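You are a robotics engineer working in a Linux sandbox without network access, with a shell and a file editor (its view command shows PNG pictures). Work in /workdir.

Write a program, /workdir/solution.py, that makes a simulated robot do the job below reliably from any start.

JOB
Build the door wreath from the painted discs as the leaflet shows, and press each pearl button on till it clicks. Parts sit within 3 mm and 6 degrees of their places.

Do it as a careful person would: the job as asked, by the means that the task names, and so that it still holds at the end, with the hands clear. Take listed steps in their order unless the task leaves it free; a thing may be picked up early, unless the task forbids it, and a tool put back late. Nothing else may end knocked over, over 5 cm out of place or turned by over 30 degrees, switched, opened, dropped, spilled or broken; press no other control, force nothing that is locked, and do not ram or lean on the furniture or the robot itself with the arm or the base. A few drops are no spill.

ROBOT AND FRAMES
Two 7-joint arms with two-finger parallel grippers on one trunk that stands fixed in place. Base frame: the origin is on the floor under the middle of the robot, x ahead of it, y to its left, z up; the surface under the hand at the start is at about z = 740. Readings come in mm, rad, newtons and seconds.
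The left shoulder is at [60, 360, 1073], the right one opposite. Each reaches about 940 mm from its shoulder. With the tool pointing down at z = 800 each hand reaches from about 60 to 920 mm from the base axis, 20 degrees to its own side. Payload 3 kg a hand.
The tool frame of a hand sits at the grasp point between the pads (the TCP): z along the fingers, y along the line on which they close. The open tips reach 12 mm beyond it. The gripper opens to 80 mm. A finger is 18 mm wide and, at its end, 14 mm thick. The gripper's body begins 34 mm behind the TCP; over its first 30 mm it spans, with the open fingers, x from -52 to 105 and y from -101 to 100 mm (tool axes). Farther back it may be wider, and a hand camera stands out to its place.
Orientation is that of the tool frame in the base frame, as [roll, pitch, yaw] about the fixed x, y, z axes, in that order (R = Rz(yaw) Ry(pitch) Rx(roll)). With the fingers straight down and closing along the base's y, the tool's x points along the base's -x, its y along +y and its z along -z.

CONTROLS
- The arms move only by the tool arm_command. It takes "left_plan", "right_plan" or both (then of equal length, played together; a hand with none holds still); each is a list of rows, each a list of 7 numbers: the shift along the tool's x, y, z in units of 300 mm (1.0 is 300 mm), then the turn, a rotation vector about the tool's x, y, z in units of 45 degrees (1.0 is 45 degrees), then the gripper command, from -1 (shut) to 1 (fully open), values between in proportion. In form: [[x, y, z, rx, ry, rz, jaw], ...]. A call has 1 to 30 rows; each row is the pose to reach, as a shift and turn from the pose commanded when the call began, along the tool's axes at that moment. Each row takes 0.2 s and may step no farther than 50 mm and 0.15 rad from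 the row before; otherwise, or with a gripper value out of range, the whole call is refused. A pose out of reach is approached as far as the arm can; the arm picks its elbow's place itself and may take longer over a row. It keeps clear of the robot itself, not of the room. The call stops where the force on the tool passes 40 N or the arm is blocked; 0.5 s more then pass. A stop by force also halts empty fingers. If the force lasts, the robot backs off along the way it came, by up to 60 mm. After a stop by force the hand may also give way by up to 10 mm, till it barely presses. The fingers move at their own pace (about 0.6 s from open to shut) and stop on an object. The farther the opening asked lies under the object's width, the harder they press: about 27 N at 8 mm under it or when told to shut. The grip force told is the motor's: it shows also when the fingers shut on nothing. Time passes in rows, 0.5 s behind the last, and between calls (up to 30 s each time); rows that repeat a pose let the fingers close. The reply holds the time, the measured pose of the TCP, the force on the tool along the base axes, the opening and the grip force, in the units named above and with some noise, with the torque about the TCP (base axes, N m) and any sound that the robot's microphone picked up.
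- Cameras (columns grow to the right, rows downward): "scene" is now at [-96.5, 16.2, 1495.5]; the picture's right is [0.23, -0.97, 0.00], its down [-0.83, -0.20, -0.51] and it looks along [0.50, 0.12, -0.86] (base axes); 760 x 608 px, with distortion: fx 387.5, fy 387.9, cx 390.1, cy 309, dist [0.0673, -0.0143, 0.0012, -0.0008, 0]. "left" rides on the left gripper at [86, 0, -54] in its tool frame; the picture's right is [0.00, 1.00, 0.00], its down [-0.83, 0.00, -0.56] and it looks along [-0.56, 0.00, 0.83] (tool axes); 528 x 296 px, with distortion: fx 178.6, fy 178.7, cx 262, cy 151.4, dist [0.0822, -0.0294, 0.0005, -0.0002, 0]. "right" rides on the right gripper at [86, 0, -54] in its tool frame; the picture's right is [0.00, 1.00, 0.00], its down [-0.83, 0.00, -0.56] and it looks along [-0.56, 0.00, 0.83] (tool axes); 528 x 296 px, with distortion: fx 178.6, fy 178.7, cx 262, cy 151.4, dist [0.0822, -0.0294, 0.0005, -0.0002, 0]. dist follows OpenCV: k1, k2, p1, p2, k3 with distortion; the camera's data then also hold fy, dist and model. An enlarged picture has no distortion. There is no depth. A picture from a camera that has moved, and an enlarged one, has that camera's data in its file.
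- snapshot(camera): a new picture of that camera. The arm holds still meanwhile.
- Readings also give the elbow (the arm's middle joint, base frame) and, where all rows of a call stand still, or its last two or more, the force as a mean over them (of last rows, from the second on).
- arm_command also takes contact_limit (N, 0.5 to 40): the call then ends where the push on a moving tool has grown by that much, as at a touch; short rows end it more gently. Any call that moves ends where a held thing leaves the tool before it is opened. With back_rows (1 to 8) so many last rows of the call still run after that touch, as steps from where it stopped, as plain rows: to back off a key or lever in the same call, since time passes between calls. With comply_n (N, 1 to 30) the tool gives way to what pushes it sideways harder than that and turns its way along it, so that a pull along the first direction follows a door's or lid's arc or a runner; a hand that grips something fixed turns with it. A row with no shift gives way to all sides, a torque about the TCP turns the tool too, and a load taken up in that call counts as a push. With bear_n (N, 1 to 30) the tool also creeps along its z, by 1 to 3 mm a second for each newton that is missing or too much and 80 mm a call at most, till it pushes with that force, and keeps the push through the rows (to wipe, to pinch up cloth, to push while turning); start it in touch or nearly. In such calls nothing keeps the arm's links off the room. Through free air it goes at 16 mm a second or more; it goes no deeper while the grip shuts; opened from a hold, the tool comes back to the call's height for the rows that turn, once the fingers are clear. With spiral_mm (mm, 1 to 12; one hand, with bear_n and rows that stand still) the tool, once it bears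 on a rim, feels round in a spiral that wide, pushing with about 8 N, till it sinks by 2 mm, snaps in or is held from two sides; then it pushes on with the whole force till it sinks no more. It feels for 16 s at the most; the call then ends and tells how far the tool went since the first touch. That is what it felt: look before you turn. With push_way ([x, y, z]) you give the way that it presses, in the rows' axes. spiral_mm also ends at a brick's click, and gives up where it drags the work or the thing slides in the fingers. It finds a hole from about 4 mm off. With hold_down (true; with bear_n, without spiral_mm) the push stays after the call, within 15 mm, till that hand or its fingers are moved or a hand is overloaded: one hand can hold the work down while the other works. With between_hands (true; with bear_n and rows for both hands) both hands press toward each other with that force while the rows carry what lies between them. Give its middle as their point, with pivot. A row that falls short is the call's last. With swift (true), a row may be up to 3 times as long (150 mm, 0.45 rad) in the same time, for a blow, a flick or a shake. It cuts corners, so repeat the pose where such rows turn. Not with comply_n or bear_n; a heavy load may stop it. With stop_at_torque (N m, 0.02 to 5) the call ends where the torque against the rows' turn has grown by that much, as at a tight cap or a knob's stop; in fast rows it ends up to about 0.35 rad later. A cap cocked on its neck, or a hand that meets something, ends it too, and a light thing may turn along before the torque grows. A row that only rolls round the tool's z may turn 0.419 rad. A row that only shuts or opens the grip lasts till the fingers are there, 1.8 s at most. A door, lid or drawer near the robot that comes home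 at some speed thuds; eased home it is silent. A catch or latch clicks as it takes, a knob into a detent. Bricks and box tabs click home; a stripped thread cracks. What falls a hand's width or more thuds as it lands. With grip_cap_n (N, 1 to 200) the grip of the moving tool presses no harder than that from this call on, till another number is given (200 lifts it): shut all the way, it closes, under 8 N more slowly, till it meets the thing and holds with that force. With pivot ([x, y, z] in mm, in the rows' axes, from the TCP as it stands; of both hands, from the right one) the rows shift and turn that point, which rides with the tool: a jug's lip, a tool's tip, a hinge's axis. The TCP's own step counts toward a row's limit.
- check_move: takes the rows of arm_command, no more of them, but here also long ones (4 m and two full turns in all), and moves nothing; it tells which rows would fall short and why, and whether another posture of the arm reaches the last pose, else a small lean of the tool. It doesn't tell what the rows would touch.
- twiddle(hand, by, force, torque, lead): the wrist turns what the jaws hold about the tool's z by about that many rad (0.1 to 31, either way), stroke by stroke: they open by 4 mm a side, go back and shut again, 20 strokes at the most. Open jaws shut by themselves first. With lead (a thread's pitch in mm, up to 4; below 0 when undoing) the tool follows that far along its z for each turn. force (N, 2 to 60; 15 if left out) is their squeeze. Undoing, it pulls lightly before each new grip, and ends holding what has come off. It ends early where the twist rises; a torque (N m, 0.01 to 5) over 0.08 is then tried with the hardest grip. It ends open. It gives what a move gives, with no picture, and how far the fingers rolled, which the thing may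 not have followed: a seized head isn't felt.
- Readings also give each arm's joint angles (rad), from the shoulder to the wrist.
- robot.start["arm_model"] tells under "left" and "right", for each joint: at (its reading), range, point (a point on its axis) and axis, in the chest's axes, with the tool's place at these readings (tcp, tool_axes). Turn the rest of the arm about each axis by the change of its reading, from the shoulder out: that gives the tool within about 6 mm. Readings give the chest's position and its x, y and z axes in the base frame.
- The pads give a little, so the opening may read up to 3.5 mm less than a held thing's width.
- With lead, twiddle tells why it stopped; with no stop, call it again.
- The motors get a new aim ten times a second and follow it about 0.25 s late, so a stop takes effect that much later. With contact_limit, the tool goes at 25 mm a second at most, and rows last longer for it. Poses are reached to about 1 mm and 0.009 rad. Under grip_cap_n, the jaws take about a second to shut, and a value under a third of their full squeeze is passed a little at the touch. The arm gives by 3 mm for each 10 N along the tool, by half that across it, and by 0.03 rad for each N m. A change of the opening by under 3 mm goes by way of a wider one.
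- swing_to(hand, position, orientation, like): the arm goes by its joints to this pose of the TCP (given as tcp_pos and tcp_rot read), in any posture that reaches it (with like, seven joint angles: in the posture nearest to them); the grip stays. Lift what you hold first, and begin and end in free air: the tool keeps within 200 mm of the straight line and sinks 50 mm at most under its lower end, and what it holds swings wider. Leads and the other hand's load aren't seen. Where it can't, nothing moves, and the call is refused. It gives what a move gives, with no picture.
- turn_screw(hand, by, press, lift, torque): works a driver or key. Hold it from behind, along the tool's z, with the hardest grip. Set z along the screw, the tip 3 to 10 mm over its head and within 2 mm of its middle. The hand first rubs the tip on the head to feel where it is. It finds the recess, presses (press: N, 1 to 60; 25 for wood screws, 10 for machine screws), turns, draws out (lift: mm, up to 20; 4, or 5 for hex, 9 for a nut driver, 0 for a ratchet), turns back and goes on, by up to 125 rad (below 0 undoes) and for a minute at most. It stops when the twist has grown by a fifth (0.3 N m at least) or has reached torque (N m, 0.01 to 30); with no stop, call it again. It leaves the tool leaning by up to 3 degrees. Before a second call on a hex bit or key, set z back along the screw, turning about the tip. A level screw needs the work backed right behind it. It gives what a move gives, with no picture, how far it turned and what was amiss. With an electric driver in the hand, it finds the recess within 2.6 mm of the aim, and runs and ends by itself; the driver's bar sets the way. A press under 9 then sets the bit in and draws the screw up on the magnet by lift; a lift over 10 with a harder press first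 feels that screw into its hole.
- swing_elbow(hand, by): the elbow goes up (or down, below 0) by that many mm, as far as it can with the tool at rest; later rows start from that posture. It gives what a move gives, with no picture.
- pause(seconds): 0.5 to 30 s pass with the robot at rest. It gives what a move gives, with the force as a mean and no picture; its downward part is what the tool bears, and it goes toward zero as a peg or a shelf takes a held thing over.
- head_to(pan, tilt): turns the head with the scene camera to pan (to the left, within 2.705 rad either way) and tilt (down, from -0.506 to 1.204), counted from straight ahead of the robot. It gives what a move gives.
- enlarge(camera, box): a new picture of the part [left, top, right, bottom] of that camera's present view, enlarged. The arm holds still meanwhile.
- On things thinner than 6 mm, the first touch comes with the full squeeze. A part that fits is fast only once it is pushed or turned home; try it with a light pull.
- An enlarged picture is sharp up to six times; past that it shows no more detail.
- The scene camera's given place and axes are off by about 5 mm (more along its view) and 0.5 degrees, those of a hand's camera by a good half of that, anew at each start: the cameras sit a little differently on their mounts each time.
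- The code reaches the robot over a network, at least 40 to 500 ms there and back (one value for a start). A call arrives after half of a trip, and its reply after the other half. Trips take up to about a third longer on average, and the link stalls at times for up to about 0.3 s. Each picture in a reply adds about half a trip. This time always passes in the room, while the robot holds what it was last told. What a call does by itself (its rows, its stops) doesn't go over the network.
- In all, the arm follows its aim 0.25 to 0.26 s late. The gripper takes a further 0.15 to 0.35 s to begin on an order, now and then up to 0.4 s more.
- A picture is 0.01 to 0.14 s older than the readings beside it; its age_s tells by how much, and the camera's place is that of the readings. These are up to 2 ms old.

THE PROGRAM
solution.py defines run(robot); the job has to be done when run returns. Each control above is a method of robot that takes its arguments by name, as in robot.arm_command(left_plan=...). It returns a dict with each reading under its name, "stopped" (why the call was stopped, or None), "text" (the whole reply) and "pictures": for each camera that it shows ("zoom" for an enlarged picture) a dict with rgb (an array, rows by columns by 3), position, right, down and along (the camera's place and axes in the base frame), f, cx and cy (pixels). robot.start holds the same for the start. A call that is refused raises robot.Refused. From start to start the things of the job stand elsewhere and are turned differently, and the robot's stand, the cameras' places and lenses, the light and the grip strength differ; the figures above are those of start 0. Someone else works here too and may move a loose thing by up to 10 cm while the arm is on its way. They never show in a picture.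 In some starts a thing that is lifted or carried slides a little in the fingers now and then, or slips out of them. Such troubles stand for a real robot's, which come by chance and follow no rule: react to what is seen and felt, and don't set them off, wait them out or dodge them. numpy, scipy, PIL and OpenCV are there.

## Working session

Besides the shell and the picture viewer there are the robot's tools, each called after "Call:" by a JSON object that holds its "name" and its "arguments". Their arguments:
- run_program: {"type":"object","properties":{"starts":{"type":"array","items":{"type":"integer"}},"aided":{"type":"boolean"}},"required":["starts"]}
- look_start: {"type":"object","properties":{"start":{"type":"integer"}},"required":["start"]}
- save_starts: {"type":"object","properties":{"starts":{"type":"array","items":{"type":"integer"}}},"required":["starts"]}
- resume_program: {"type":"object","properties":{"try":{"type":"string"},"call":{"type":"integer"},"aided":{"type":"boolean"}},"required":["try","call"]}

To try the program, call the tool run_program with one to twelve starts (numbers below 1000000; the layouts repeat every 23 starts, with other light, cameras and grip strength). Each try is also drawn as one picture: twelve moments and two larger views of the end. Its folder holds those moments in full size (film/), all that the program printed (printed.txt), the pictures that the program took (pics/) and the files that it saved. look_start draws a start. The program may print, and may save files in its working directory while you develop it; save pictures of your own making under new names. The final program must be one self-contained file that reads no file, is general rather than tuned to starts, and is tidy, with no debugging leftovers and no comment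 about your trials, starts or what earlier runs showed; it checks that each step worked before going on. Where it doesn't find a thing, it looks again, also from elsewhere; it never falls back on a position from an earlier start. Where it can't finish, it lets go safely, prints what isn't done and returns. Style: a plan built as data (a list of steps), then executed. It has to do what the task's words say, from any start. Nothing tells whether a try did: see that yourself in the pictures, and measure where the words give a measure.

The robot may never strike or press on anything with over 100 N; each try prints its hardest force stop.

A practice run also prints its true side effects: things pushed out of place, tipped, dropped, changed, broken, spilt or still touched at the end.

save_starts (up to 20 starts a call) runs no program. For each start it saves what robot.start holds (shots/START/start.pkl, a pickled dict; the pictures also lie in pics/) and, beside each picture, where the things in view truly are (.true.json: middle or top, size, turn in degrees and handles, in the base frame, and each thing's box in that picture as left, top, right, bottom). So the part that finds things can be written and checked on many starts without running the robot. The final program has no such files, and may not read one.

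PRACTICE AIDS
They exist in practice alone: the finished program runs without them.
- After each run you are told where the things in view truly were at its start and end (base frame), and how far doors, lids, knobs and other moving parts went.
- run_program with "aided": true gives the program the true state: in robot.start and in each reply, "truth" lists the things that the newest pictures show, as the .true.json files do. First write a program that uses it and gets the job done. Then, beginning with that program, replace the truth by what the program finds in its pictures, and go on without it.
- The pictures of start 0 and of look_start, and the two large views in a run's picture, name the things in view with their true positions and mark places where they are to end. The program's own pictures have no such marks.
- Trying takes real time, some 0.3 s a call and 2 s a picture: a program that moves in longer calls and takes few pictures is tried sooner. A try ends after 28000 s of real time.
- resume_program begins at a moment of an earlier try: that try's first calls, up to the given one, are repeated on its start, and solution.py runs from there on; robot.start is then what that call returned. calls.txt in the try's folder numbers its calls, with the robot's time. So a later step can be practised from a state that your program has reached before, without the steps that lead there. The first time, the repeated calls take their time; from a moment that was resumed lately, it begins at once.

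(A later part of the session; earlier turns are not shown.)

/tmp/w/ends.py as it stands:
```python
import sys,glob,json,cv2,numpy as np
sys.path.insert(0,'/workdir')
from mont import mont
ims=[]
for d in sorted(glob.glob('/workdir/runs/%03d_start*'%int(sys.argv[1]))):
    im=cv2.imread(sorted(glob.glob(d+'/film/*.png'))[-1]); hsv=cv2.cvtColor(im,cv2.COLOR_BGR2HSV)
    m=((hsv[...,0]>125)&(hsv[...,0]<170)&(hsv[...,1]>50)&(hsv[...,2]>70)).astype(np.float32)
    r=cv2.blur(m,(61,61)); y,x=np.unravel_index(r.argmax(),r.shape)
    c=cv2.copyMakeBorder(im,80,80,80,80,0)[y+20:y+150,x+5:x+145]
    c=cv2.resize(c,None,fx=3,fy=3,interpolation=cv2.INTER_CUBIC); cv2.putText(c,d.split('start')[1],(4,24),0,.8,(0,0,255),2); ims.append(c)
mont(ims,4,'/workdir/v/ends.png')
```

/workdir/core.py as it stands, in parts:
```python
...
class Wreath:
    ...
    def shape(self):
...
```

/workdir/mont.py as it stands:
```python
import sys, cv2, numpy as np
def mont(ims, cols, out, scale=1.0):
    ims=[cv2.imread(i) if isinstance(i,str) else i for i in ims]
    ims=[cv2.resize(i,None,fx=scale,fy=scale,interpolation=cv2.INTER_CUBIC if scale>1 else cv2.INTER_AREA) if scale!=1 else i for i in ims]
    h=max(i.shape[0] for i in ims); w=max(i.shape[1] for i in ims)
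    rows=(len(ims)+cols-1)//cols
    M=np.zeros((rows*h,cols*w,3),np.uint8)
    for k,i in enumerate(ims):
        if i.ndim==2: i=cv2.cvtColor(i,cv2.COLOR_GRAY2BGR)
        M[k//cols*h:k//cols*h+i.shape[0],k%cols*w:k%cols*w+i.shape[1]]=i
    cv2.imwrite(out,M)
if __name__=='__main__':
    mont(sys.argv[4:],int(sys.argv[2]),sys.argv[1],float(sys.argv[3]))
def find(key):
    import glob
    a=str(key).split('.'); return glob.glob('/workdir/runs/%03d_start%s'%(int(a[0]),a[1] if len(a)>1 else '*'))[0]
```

View /workdir/v/a.png

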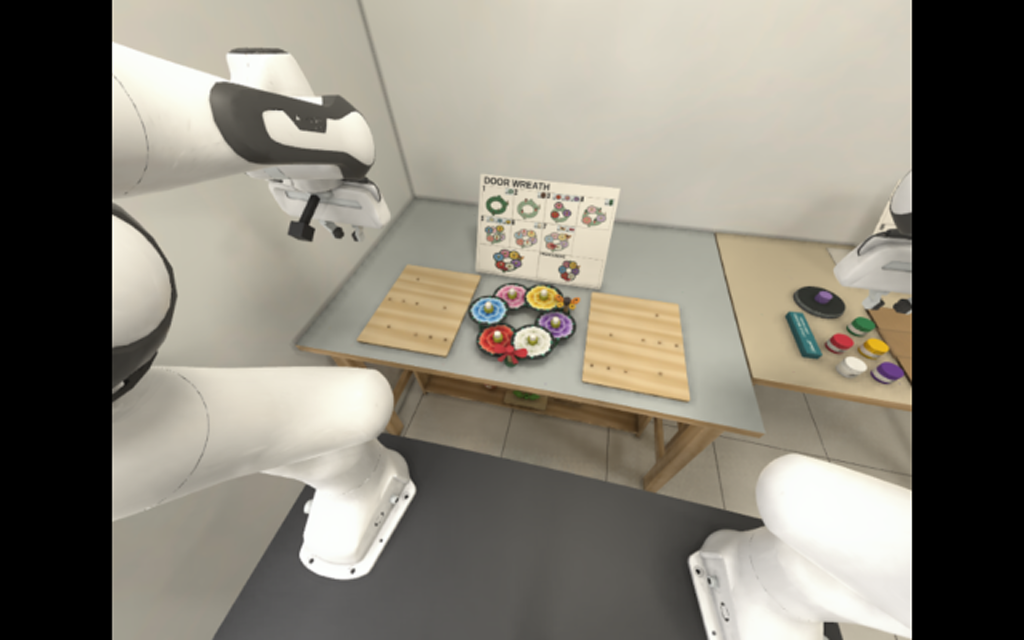

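Call:
{"name": "run_program", "arguments": {"starts": [121,122,123,124,125,126,127,128]}}

```text
start 121: the program ran to its end; ended at 1012 s after 686 calls; force stops 0; side effects: none; picture: runs/024_start121/film.png
truly, at the start (base frame, mm): wreath ring middle [501.0, 133.0, 772.0], turned -90.0 degrees; short spacer middle [422.0, 617.0, 746.0], turned -3.0 degrees; violet flower disc middle [403.0, 520.0, 756.0], turned -90.0 degrees; tall spacer middle [506.0, -287.0, 763.0], turned -90.0 degrees; yellow flower disc middle [362.0, -320.0, 754.0], turned 48.0 degrees; short spacer middle [310.0, 447.0, 746.0], turned -57.0 degrees; pink flower disc middle [506.0, 390.0, 756.0], turned 10.0 degrees; tall spacer middle [318.0, -109.0, 754.0], turned 131.0 degrees; blue flower disc middle [506.0, -110.0, 756.0], turned 60.0 degrees; short spacer middle [597.0, 623.0, 746.0], turned -112.0 degrees; red flower disc middle [754.0, 544.0, 747.0], turned 26.0 degrees; tall spacer middle [608.0, -358.0, 754.0], turned 3.0 degrees; white flower disc middle [609.0, -240.0, 756.0], turned 160.0 degrees; wooden bow middle [616.0, 390.0, 758.0], turned -90.0 degrees; wooden butterfly middle [627.0, -110.0, 758.0], turned -90.0 degrees; pearl button middle [530.0, 597.0, 748.0], turned -10.0 degrees
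truly, at the end (base frame, mm): wreath ring middle [501.0, 133.0, 772.0], turned -91.0 degrees; violet flower disc middle [500.0, 39.0, 773.0], turned -89.0 degrees; yellow flower disc middle [584.0, 88.0, 789.0], turned 19.0 degrees; pink flower disc middle [586.0, 186.0, 773.0], turned -30.0 degrees; blue flower disc middle [502.0, 235.0, 789.0], turned 58.0 degrees; red flower disc middle [416.0, 188.0, 773.0], turned -113.0 degrees; tall spacer middle [585.0, 88.0, 768.0], turned -17.0 degrees; white flower disc middle [415.0, 90.0, 789.0], turned -179.0 degrees; wooden bow middle [355.0, 139.0, 799.0], turned -91.0 degrees; wooden butterfly middle [571.0, 17.0, 799.0], turned -90.0 degrees; pearl button middle [585.0, 87.0, 805.0], turned -55.0 degrees; pearl button middle [499.0, 39.0, 789.0], turned -45.0 degrees; pearl button middle [502.0, 235.0, 805.0], turned 0.0 degrees; pearl button middle [416.0, 187.0, 789.0], turned -89.0 degrees; pearl button middle [415.0, 89.0, 805.0], turned -90.0 degrees; pearl button middle [586.0, 185.0, 789.0], turned -167.0 degrees
done: picture 2, short spacer at 150 degrees from the hanger
done: picture 2, short spacer at 30 degrees from the hanger
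done: picture 2, short spacer at -90 degrees from the hanger
picture 3, red disc at 150 degrees from the hanger: the red disc is not where it was seen
done: picture 3, red disc at 150 degrees from the hanger
done: picture 3, pink disc at 30 degrees from the hanger
done: picture 3, violet disc at -90 degrees from the hanger
done: picture 4, tall spacer at -150 degrees from the hanger
done: picture 4, tall spacer at 90 degrees from the hanger
done: picture 4, tall spacer at -30 degrees from the hanger
done: picture 5, white disc at -150 degrees from the hanger
done: picture 5, blue disc at 90 degrees from the hanger
done: picture 5, yellow disc at -30 degrees from the hanger
done: picture 6, pearl button at 150 degrees from the hanger
done: picture 6, pearl button at 30 degrees from the hanger
done: picture 6, pearl button at -90 degrees from the hanger
done: picture 6, pearl button at -150 degrees from the hanger
done: picture 6, pearl button at 90 degrees from the hanger
done: picture 6, pearl button at -30 degrees from the hanger
done: picture 7, butterfly at -60 degrees from the hanger
done: picture 7, bow at 180 degrees from the hanger

start 122: the program ran to its end; ended at 1235 s after 848 calls; force stops 0; side effects: none; picture: runs/024_start122/film.png
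truly, at the start (base frame, mm): wreath ring middle [438.0, 264.0, 772.0], turned -89.0 degrees; short spacer middle [568.0, 576.0, 755.0], turned -56.0 degrees; violet flower disc middle [336.0, 724.0, 753.0], turned -43.0 degrees; tall spacer middle [484.0, -201.0, 763.0], turned 171.0 degrees; yellow flower disc middle [313.0, -199.0, 756.0], turned -93.0 degrees; short spacer middle [681.0, 557.0, 746.0], turned -160.0 degrees; pink flower disc middle [456.0, 490.0, 756.0], turned 10.0 degrees; tall spacer middle [533.0, -150.0, 763.0], turned 110.0 degrees; blue flower disc middle [456.0, -10.0, 756.0], turned 60.0 degrees; short spacer middle [297.0, 456.0, 755.0], turned -100.0 degrees; red flower disc middle [598.0, 679.0, 756.0], turned -10.0 degrees; tall spacer middle [313.0, -2.0, 763.0], turned 22.0 degrees; white flower disc middle [665.0, -164.0, 752.0], turned 179.0 degrees; wooden bow middle [566.0, 490.0, 758.0], turned -90.0 degrees; wooden butterfly middle [577.0, -10.0, 758.0], turned -90.0 degrees; pearl button middle [279.0, 525.0, 748.0], turned 127.0 degrees
truly, at the end (base frame, mm): wreath ring middle [463.0, 214.0, 772.0], turned -89.0 degrees; short spacer middle [547.0, 269.0, 760.0], turned -128.0 degrees; violet flower disc middle [465.0, 121.0, 773.0], turned 179.0 degrees; tall spacer middle [549.0, 172.0, 768.0], turned 148.0 degrees; yellow flower disc middle [549.0, 172.0, 789.0], turned -33.0 degrees; short spacer middle [465.0, 121.0, 760.0], turned -133.0 degrees; pink flower disc middle [547.0, 269.0, 773.0], turned -48.0 degrees; tall spacer middle [461.0, 317.0, 768.0], turned 83.0 degrees; blue flower disc middle [461.0, 316.0, 789.0], turned -139.0 degrees; red flower disc middle [377.0, 266.0, 773.0], turned 18.0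 degrees; white flower disc middle [379.0, 168.0, 789.0], turned -89.0 degrees; wooden bow middle [317.0, 215.0, 799.0], turned -88.0 degrees; wooden butterfly middle [538.0, 101.0, 799.0], turned -89.0 degrees; pearl button middle [465.0, 121.0, 789.0], turned 139.0 degrees; pearl button middle [379.0, 168.0, 805.0], turned -58.0 degrees; pearl button middle [461.0, 317.0, 805.0], turned -54.0 degrees
done: picture 2, short spacer at 150 degrees from the hanger
done: picture 2, short spacer at 30 degrees from the hanger
done: picture 2, short spacer at -90 degrees from the hanger
picture 3, red disc at 150 degrees from the hanger: the left hand did not arrive: stopped in row 9 (left hand): the held thing left the tool; the commanded pose is now the measured one
done: picture 3, red disc at 150 degrees from the hanger
done: picture 3, pink disc at 30 degrees from the hanger
done: picture 3, violet disc at -90 degrees from the hanger
done: picture 4, tall spacer at -150 degrees from the hanger
done: picture 4, tall spacer at 90 degrees from the hanger
done: picture 4, tall spacer at -30 degrees from the hanger
done: picture 5, white disc at -150 degrees from the hanger
done: picture 5, blue disc at 90 degrees from the hanger
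done: picture 5, yellow disc at -30 degrees from the hanger
done: picture 6, pearl button at 150 degrees from the hanger
done: picture 6, pearl button at 30 degrees from the hanger
done: picture 6, pearl button at -90 degrees from the hanger
done: picture 6, pearl button at -150 degrees from the hanger
done: picture 6, pearl button at 90 degrees from the hanger
done: picture 6, pearl button at -30 degrees from the hanger
done: picture 7, butterfly at -60 degrees from the hanger
done: picture 7, bow at 180 degrees from the hanger

start 123: the program ran to its end; ended at 939 s after 590 calls; force stops 0; side effects: none; picture: runs/024_start123/film.png
truly, at the start (base frame, mm): wreath ring middle [515.0, 177.0, 772.0], turned -90.0 degrees; violet flower disc middle [403.0, 570.0, 756.0], turned -90.0 degrees; tall spacer middle [597.0, -344.0, 754.0], turned 75.0 degrees; yellow flower disc middle [382.0, -263.0, 755.0], turned -132.0 degrees; short spacer middle [743.0, 463.0, 746.0], turned 56.0 degrees; pink flower disc middle [506.0, 440.0, 756.0], turned 10.0 degrees; tall spacer middle [506.0, -193.0, 763.0], turned -90.0 degrees; blue flower disc middle [506.0, -60.0, 756.0], turned 60.0 degrees; short spacer middle [408.0, 357.0, 746.0], turned -22.0 degrees; red flower disc middle [730.0, 646.0, 752.0], turned 59.0 degrees; tall spacer middle [743.0, -84.0, 754.0], turned 166.0 degrees; white flower disc middle [655.0, -233.0, 756.0], turned 17.0 degrees; wooden bow middle [616.0, 440.0, 758.0], turned -90.0 degrees; wooden butterfly middle [627.0, -60.0, 758.0], turned -90.0 degrees; pearl button middle [327.0, 342.0, 748.0], turned 29.0 degrees; pearl button middle [351.0, -37.0, 757.0], turned -164.0 degrees
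truly, at the end (base frame, mm): wreath ring middle [513.0, 179.0, 772.0], turned -90.0 degrees; violet flower disc middle [513.0, 85.0, 773.0], turned 149.0 degrees; tall spacer middle [598.0, 134.0, 768.0], turned 98.0 degrees; yellow flower disc middle [598.0, 135.0, 789.0], turned -11.0 degrees; short spacer middle [598.0, 232.0, 760.0], turned -13.0 degrees; pink flower disc middle [598.0, 232.0, 773.0], turned 9.0 degrees; blue flower disc middle [513.0, 281.0, 789.0], turned 29.0 degrees; red flower disc middle [428.0, 231.0, 773.0], turned 29.0 degrees; tall spacer middle [428.0, 134.0, 768.0], turned -150.0 degrees; white flower disc middle [429.0, 134.0, 789.0], turned -12.0 degrees; wooden bow middle [367.0, 183.0, 799.0], turned -90.0 degrees; wooden butterfly middle [585.0, 63.0, 799.0], turned -90.0 degrees; pearl button middle [598.0, 134.0, 805.0], turned -46.0 degrees; pearl button middle [513.0, 281.0, 805.0], turned 180.0 degrees; pearl button middle [428.0, 232.0, 789.0], turned -1.0 degrees; pearl button middle [513.0, 85.0, 789.0], turned -131.0 degrees
picture 2, short spacer at 150 degrees from the hanger: the short spacer is not where it was seen
done: picture 2, short spacer at 150 degrees from the hanger
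done: picture 2, short spacer at 30 degrees from the hanger
done: picture 2, short spacer at -90 degrees from the hanger
done: picture 3, red disc at 150 degrees from the hanger
done: picture 3, pink disc at 30 degrees from the hanger
done: picture 3, violet disc at -90 degrees from the hanger
done: picture 4, tall spacer at -150 degrees from the hanger
done: picture 4, tall spacer at 90 degrees from the hanger
done: picture 4, tall spacer at -30 degrees from the hanger
done: picture 5, white disc at -150 degrees from the hanger
done: picture 5, blue disc at 90 degrees from the hanger
done: picture 5, yellow disc at -30 degrees from the hanger
done: picture 6, pearl button at 150 degrees from the hanger
done: picture 6, pearl button at 30 degrees from the hanger
done: picture 6, pearl button at -90 degrees from the hanger
done: picture 6, pearl button at -150 degrees from the hanger
done: picture 6, pearl button at 90 degrees from the hanger
done: picture 6, pearl button at -30 degrees from the hanger
done: picture 7, butterfly at -60 degrees from the hanger
done: picture 7, bow at 180 degrees from the hanger

start 124: the program ran to its end; ended at 1035 s after 687 calls; force stops 0; side effects: none; picture: runs/024_start124/film.png
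truly, at the start (base frame, mm): wreath ring middle [469.0, 261.0, 772.0], turned -89.0 degrees; short spacer middle [323.0, 442.0, 755.0], turned -96.0 degrees; tall spacer middle [271.0, 7.0, 750.0], turned -86.0 degrees; yellow flower disc middle [371.0, -254.0, 752.0], turned 98.0 degrees; short spacer middle [630.0, 500.0, 751.0], turned 179.0 degrees; pink flower disc middle [456.0, 490.0, 756.0], turned 10.0 degrees; tall spacer middle [591.0, 80.0, 754.0], turned -5.0 degrees; blue flower disc middle [456.0, -10.0, 756.0], turned 60.0 degrees; short spacer middle [364.0, 586.0, 755.0], turned 167.0 degrees; red flower disc middle [734.0, 615.0, 747.0], turned -7.0 degrees; tall spacer middle [264.0, -109.0, 754.0], turned 170.0 degrees; white flower disc middle [576.0, -203.0, 756.0], turned -68.0 degrees; wooden bow middle [566.0, 490.0, 758.0], turned -90.0 degrees; wooden butterfly middle [577.0, -10.0, 758.0], turned -90.0 degrees; pearl button middle [527.0, 785.0, 748.0], turned 95.0 degrees; pearl button middle [297.0, 53.0, 757.0], turned -7.0 degrees
truly, at the end (base frame, mm): wreath ring middle [466.0, 264.0, 772.0], turned -88.0 degrees; violet flower disc middle [469.0, 171.0, 773.0], turned 50.0 degrees; yellow flower disc middle [552.0, 222.0, 789.0], turned 62.0 degrees; short spacer middle [469.0, 171.0, 760.0], turned 178.0 degrees; pink flower disc middle [550.0, 320.0, 773.0], turned -34.0 degrees; tall spacer middle [383.0, 217.0, 768.0], turned 39.0 degrees; blue flower disc middle [464.0, 367.0, 789.0], turned 44.0 degrees; red flower disc middle [380.0, 315.0, 773.0], turned -37.0 degrees; white flower disc middle [383.0, 217.0, 789.0], turned -55.0 degrees; wooden bow middle [320.0, 264.0, 799.0], turned -89.0 degrees; wooden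 butterfly middle [541.0, 151.0, 799.0], turned -88.0 degrees; pearl button middle [552.0, 222.0, 805.0], turned 67.0 degrees; pearl button middle [550.0, 320.0, 789.0], turned -7.0 degrees; pearl button middle [380.0, 315.0, 789.0], turned 46.0 degrees; pearl button middle [469.0, 171.0, 789.0], turned -96.0 degrees; pearl button middle [463.0, 367.0, 805.0], turned 86.0 degrees
done: picture 2, short spacer at 150 degrees from the hanger
done: picture 2, short spacer at 30 degrees from the hanger
picture 2, short spacer at -90 degrees from the hanger: the short spacer is not where it was seen
done: picture 2, short spacer at -90 degrees from the hanger
done: picture 3, red disc at 150 degrees from the hanger
done: picture 3, pink disc at 30 degrees from the hanger
done: picture 3, violet disc at -90 degrees from the hanger
done: picture 4, tall spacer at -150 degrees from the hanger
done: picture 4, tall spacer at 90 degrees from the hanger
done: picture 4, tall spacer at -30 degrees from the hanger
done: picture 5, white disc at -150 degrees from the hanger
done: picture 5, blue disc at 90 degrees from the hanger
done: picture 5, yellow disc at -30 degrees from the hanger
done: picture 6, pearl button at 150 degrees from the hanger
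done: picture 6, pearl button at 30 degrees from the hanger
done: picture 6, pearl button at -90 degrees from the hanger
done: picture 6, pearl button at -150 degrees from the hanger
done: picture 6, pearl button at 90 degrees from the hanger
done: picture 6, pearl button at -30 degrees from the hanger
done: picture 7, butterfly at -60 degrees from the hanger
done: picture 7, bow at 180 degrees from the hanger

start 125: the program ran to its end; ended at 1215 s after 725 calls; force stops 0; side effects: none; picture: runs/024_start125/film.png
truly, at the start (base frame, mm): wreath ring middle [462.0, 172.0, 772.0], turned -91.0 degrees; short spacer middle [274.0, 437.0, 750.0], turned 73.0 degrees; violet flower disc middle [348.0, 628.0, 752.0], turned 95.0 degrees; tall spacer middle [495.0, -281.0, 763.0], turned 109.0 degrees; yellow flower disc middle [323.0, -342.0, 753.0], turned -142.0 degrees; short spacer middle [394.0, 492.0, 755.0], turned -176.0 degrees; pink flower disc middle [456.0, 390.0, 756.0], turned 10.0 degrees; tall spacer middle [608.0, -15.0, 750.0], turned 5.0 degrees; blue flower disc middle [456.0, -110.0, 756.0], turned 60.0 degrees; short spacer middle [271.0, 498.0, 746.0], turned -39.0 degrees; red flower disc middle [530.0, 636.0, 752.0], turned -33.0 degrees; tall spacer middle [267.0, -116.0, 750.0], turned 88.0 degrees; white flower disc middle [592.0, -295.0, 756.0], turned -96.0 degrees; wooden bow middle [581.0, 429.0, 758.0], turned 107.0 degrees; wooden butterfly middle [577.0, -110.0, 758.0], turned -90.0 degrees; pearl button middle [298.0, 335.0, 757.0], turned 16.0 degrees
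truly, at the end (base frame, mm): wreath ring middle [464.0, 171.0, 772.0], turned -92.0 degrees; violet flower disc middle [461.0, 77.0, 773.0], turned -57.0 degrees; tall spacer middle [378.0, 129.0, 768.0], turned 88.0 degrees; yellow flower disc middle [547.0, 123.0, 789.0], turned -14.0 degrees; pink flower disc middle [551.0, 222.0, 773.0], turned 23.0 degrees; tall spacer middle [548.0, 124.0, 768.0], turned 175.0 degrees; blue flower disc middle [467.0, 273.0, 789.0], turned 44.0 degrees; red flower disc middle [381.0, 227.0, 773.0], turned -127.0 degrees; white flower disc middle [378.0, 129.0, 789.0], turned -112.0 degrees; wooden bow middle [318.0, 180.0, 799.0], turned -92.0 degrees; wooden butterfly middle [532.0, 54.0, 799.0], turned -92.0 degrees; pearl button middle [461.0, 78.0, 789.0], turned 44.0 degrees; pearl button middle [551.0, 222.0, 789.0], turned -164.0 degrees; pearl button middle [381.0, 227.0, 789.0], turned -25.0 degrees; pearl button middle [547.0, 124.0, 805.0], turned -164.0 degrees; pearl button middle [467.0, 273.0, 805.0], turned 0.0 degrees
done: picture 2, short spacer at 150 degrees from the hanger
done: picture 2, short spacer at 30 degrees from the hanger
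done: picture 2, short spacer at -90 degrees from the hanger
picture 3, red disc at 150 degrees from the hanger: the red disc is not where it was seen
done: picture 3, red disc at 150 degrees from the hanger
done: picture 3, pink disc at 30 degrees from the hanger
done: picture 3, violet disc at -90 degrees from the hanger
done: picture 4, tall spacer at -150 degrees from the hanger
done: picture 4, tall spacer at 90 degrees from the hanger
done: picture 4, tall spacer at -30 degrees from the hanger
done: picture 5, white disc at -150 degrees from the hanger
done: picture 5, blue disc at 90 degrees from the hanger
done: picture 5, yellow disc at -30 degrees from the hanger
done: picture 6, pearl button at 150 degrees from the hanger
done: picture 6, pearl button at 30 degrees from the hanger
done: picture 6, pearl button at -90 degrees from the hanger
done: picture 6, pearl button at -150 degrees from the hanger
done: picture 6, pearl button at 90 degrees from the hanger
done: picture 6, pearl button at -30 degrees from the hanger
done: picture 7, butterfly at -60 degrees from the hanger
done: picture 7, bow at 180 degrees from the hanger

start 126: the program ran to its end; ended at 927 s after 588 calls; force stops 0; side effects: none; picture: runs/024_start126/film.png
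truly, at the start (base frame, mm): wreath ring middle [602.0, 237.0, 772.0], turned -93.0 degrees; short spacer middle [643.0, 752.0, 746.0], turned -137.0 degrees; violet flower disc middle [503.0, 620.0, 756.0], turned -90.0 degrees; tall spacer middle [492.0, 35.0, 763.0], turned -7.0 degrees; yellow flower disc middle [503.0, -140.0, 756.0], turned -40.0 degrees; short spacer middle [655.0, 682.0, 755.0], turned -44.0 degrees; pink flower disc middle [606.0, 490.0, 756.0], turned 10.0 degrees; tall spacer middle [741.0, -102.0, 763.0], turned -41.0 degrees; blue flower disc middle [606.0, -10.0, 756.0], turned 60.0 degrees; short spacer middle [738.0, 751.0, 746.0], turned 143.0 degrees; red flower disc middle [784.0, 630.0, 755.0], turned -83.0 degrees; tall spacer middle [640.0, -176.0, 763.0], turned -14.0 degrees; white flower disc middle [763.0, -211.0, 755.0], turned -70.0 degrees; wooden bow middle [716.0, 490.0, 758.0], turned -90.0 degrees; wooden butterfly middle [740.0, 23.0, 758.0], turned 65.0 degrees; pearl button middle [426.0, 404.0, 748.0], turned -80.0 degrees
truly, at the end (base frame, mm): wreath ring middle [599.0, 237.0, 772.0], turned -94.0 degrees; short spacer middle [687.0, 285.0, 760.0], turned 86.0 degrees; violet flower disc middle [593.0, 144.0, 773.0], turned 132.0 degrees; tall spacer middle [511.0, 197.0, 768.0], turned 32.0 degrees; yellow flower disc middle [681.0, 187.0, 789.0], turned -71.0 degrees; short spacer middle [518.0, 295.0, 760.0], turned -153.0 degrees; pink flower disc middle [687.0, 285.0, 773.0], turned 21.0 degrees; tall spacer middle [605.0, 339.0, 768.0], turned -77.0 degrees; blue flower disc middle [606.0, 339.0, 789.0], turned 41.0 degrees; short spacer middle [593.0, 143.0, 760.0], turned 42.0 degrees;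 red flower disc middle [518.0, 295.0, 773.0], turned 162.0 degrees; tall spacer middle [681.0, 187.0, 768.0], turned 70.0 degrees; white flower disc middle [512.0, 198.0, 789.0], turned -96.0 degrees; wooden bow middle [454.0, 250.0, 799.0], turned -93.0 degrees; wooden butterfly middle [664.0, 117.0, 799.0], turned -94.0 degrees; pearl button middle [687.0, 285.0, 789.0], turned -50.0 degrees
done: picture 2, short spacer at 150 degrees from the hanger
done: picture 2, short spacer at 30 degrees from the hanger
done: picture 2, short spacer at -90 degrees from the hanger
done: picture 3, red disc at 150 degrees from the hanger
done: picture 3, pink disc at 30 degrees from the hanger
done: picture 3, violet disc at -90 degrees from the hanger
done: picture 4, tall spacer at -150 degrees from the hanger
done: picture 4, tall spacer at 90 degrees from the hanger
done: picture 4, tall spacer at -30 degrees from the hanger
done: picture 5, white disc at -150 degrees from the hanger
done: picture 5, blue disc at 90 degrees from the hanger
done: picture 5, yellow disc at -30 degrees from the hanger
done: picture 6, pearl button at 150 degrees from the hanger
done: picture 6, pearl button at 30 degrees from the hanger
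done: picture 6, pearl button at -90 degrees from the hanger
done: picture 6, pearl button at -150 degrees from the hanger
done: picture 6, pearl button at 90 degrees from the hanger
done: picture 6, pearl button at -30 degrees from the hanger
done: picture 7, butterfly at -60 degrees from the hanger
done: picture 7, bow at 180 degrees from the hanger

start 127: the program ran to its end; ended at 906 s after 603 calls; force stops 0; side effects: none; picture: runs/024_start127/film.png
truly, at the start (base frame, mm): wreath ring middle [523.0, 291.0, 772.0], turned -90.0 degrees; violet flower disc middle [403.0, 670.0, 756.0], turned -90.0 degrees; tall spacer middle [563.0, -129.0, 763.0], turned 55.0 degrees; yellow flower disc middle [425.0, -202.0, 752.0], turned 140.0 degrees; short spacer middle [482.0, 794.0, 746.0], turned 67.0 degrees; pink flower disc middle [506.0, 540.0, 756.0], turned 10.0 degrees; tall spacer middle [312.0, 128.0, 754.0], turned 52.0 degrees; blue flower disc middle [506.0, 40.0, 756.0], turned 60.0 degrees; short spacer middle [495.0, 704.0, 755.0], turned -115.0 degrees; red flower disc middle [609.0, 670.0, 756.0], turned 110.0 degrees; tall spacer middle [711.0, -1.0, 754.0], turned 176.0 degrees; white flower disc middle [737.0, -133.0, 747.0], turned 126.0 degrees; wooden bow middle [659.0, 551.0, 758.0], turned -177.0 degrees; wooden butterfly middle [627.0, 40.0, 758.0], turned -90.0 degrees; pearl button middle [347.0, 451.0, 748.0], turned 149.0 degrees; pearl button middle [365.0, 47.0, 757.0], turned -64.0 degrees
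truly, at the end (base frame, mm): wreath ring middle [520.0, 288.0, 772.0], turned -89.0 degrees; violet flower disc middle [522.0, 195.0, 773.0], turned 121.0 degrees; tall spacer middle [605.0, 245.0, 768.0], turned 143.0 degrees; yellow flower disc middle [605.0, 245.0, 789.0], turned 171.0 degrees; short spacer middle [604.0, 343.0, 760.0], turned -57.0 degrees; pink flower disc middle [603.0, 343.0, 773.0], turned 27.0 degrees; blue flower disc middle [518.0, 390.0, 789.0], turned 46.0 degrees; short spacer middle [434.0, 339.0, 760.0], turned -153.0 degrees; red flower disc middle [434.0, 339.0, 773.0], turned 144.0 degrees; tall spacer middle [517.0, 390.0, 768.0], turned 136.0 degrees; white flower disc middle [436.0, 242.0, 789.0], turned 172.0 degrees; wooden bow middle [374.0, 289.0, 799.0], turned -89.0 degrees; wooden butterfly middle [593.0, 174.0, 799.0], turned -89.0 degrees; pearl button middle [603.0, 343.0, 789.0], turned 152.0 degrees; pearl button middle [521.0, 194.0, 789.0], turned -2.0 degrees; pearl button middle [434.0, 340.0, 789.0], turned 66.0 degrees
done: picture 2, short spacer at 150 degrees from the hanger
done: picture 2, short spacer at 30 degrees from the hanger
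done: picture 2, short spacer at -90 degrees from the hanger
done: picture 3, red disc at 150 degrees from the hanger
done: picture 3, pink disc at 30 degrees from the hanger
done: picture 3, violet disc at -90 degrees from the hanger
done: picture 4, tall spacer at -150 degrees from the hanger
done: picture 4, tall spacer at 90 degrees from the hanger
done: picture 4, tall spacer at -30 degrees from the hanger
done: picture 5, white disc at -150 degrees from the hanger
done: picture 5, blue disc at 90 degrees from the hanger
done: picture 5, yellow disc at -30 degrees from the hanger
done: picture 6, pearl button at 150 degrees from the hanger
done: picture 6, pearl button at 30 degrees from the hanger
done: picture 6, pearl button at -90 degrees from the hanger
done: picture 6, pearl button at -150 degrees from the hanger
done: picture 6, pearl button at 90 degrees from the hanger
done: picture 6, pearl button at -30 degrees from the hanger
done: picture 7, butterfly at -60 degrees from the hanger
done: picture 7, bow at 180 degrees from the hanger

start 128: the program ran to its end; ended at 813 s after 564 calls; force stops 0; side effects: none; picture: runs/024_start128/film.png
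truly, at the start (base frame, mm): wreath ring middle [613.0, 288.0, 772.0], turned -88.0 degrees; short spacer middle [590.0, 720.0, 755.0], turned 67.0 degrees; violet flower disc middle [503.0, 670.0, 756.0], turned -90.0 degrees; tall spacer middle [591.0, -209.0, 754.0], turned -54.0 degrees; yellow flower disc middle [463.0, -146.0, 756.0], turned 33.0 degrees; short spacer middle [454.0, 806.0, 746.0], turned -76.0 degrees; pink flower disc middle [606.0, 540.0, 756.0], turned 10.0 degrees; tall spacer middle [655.0, -250.0, 754.0], turned 8.0 degrees; blue flower disc middle [606.0, 40.0, 756.0], turned 60.0 degrees; short spacer middle [499.0, 551.0, 755.0], turned -44.0 degrees; red flower disc middle [748.0, 777.0, 752.0], turned -136.0 degrees; tall spacer middle [606.0, -49.0, 763.0], turned -90.0 degrees; white flower disc middle [709.0, -90.0, 756.0], turned 160.0 degrees; wooden bow middle [716.0, 540.0, 758.0], turned -90.0 degrees; wooden butterfly middle [727.0, 40.0, 758.0], turned -90.0 degrees; pearl button middle [466.0, 455.0, 748.0], turned -48.0 degrees
truly, at the end (base frame, mm): wreath ring middle [613.0, 289.0, 772.0], turned -88.0 degrees; short spacer middle [696.0, 345.0, 760.0], turned 39.0 degrees; violet flower disc middle [617.0, 196.0, 773.0], turned -71.0 degrees; tall spacer middle [609.0, 391.0, 768.0], turned -100.0 degrees; yellow flower disc middle [700.0, 248.0, 789.0], turned 85.0 degrees; pink flower disc middle [696.0, 345.0, 773.0], turned -2.0 degrees; tall spacer middle [700.0, 248.0, 768.0], turned 104.0 degrees; blue flower disc middle [609.0, 391.0, 789.0], turned 106.0 degrees; short spacer middle [526.0, 338.0, 760.0], turned -38.0 degrees; red flower disc middle [526.0, 338.0, 773.0], turned -150.0 degrees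; tall spacer middle [531.0, 241.0, 768.0], turned -63.0 degrees; white flower disc middle [531.0, 241.0, 789.0], turned -166.0 degrees; wooden bow middle [467.0, 287.0, 799.0], turned -88.0 degrees; wooden butterfly middle [690.0, 177.0, 799.0], turned -88.0 degrees; pearl button middle [696.0, 346.0, 789.0], turned -105.0 degrees; pearl button middle [530.0, 241.0, 805.0], turned 164.0 degrees
done: picture 2, short spacer at 150 degrees from the hanger
done: picture 2, short spacer at 30 degrees from the hanger
done: picture 2, short spacer at -90 degrees from the hanger
done: picture 3, red disc at 150 degrees from the hanger
done: picture 3, pink disc at 30 degrees from the hanger
done: picture 3, violet disc at -90 degrees from the hanger
done: picture 4, tall spacer at -150 degrees from the hanger
done: picture 4, tall spacer at 90 degrees from the hanger
done: picture 4, tall spacer at -30 degrees from the hanger
done: picture 5, white disc at -150 degrees from the hanger
done: picture 5, blue disc at 90 degrees from the hanger
done: picture 5, yellow disc at -30 degrees from the hanger
done: picture 6, pearl button at 150 degrees from the hanger
done: picture 6, pearl button at 30 degrees from the hanger
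done: picture 6, pearl button at -90 degrees from the hanger
done: picture 6, pearl button at -150 degrees from the hanger
done: picture 6, pearl button at 90 degrees from the hanger
done: picture 6, pearl button at -30 degrees from the hanger
done: picture 7, butterfly at -60 degrees from the hanger
done: picture 7, bow at 180 degrees from the hanger
```

```bash
cd /workdir && sed -i 's/r=cv2.blur(m,(61,61));/m[:,int(m.shape[1]*.72):]=0; r=cv2.blur(m,(61,61));/' /tmp/w/ends.py && python3 /tmp/w/ends.py 24; python3 - <<'EOF'
import glob,cv2
from mont import mont
F=sorted(glob.glob('runs/024_start122/film/*.png')); ims=[]
for f in F:
    im=cv2.imread(f); h,w=im.shape[:2]; c=cv2.resize(im[int(h*.25):int(h*.68),int(w*.3):int(w*.68)],None,fx=1.7,fy=1.7,interpolation=cv2.INTER_CUBIC); cv2.putText(c,f.split('/')[-1],(4,20),0,.6,(0,0,255),2); ims.append(c)
mont(ims,4,'v/a.png')
EOF
ls runs/024_start122/pics | wc -l
```

```text
878
```

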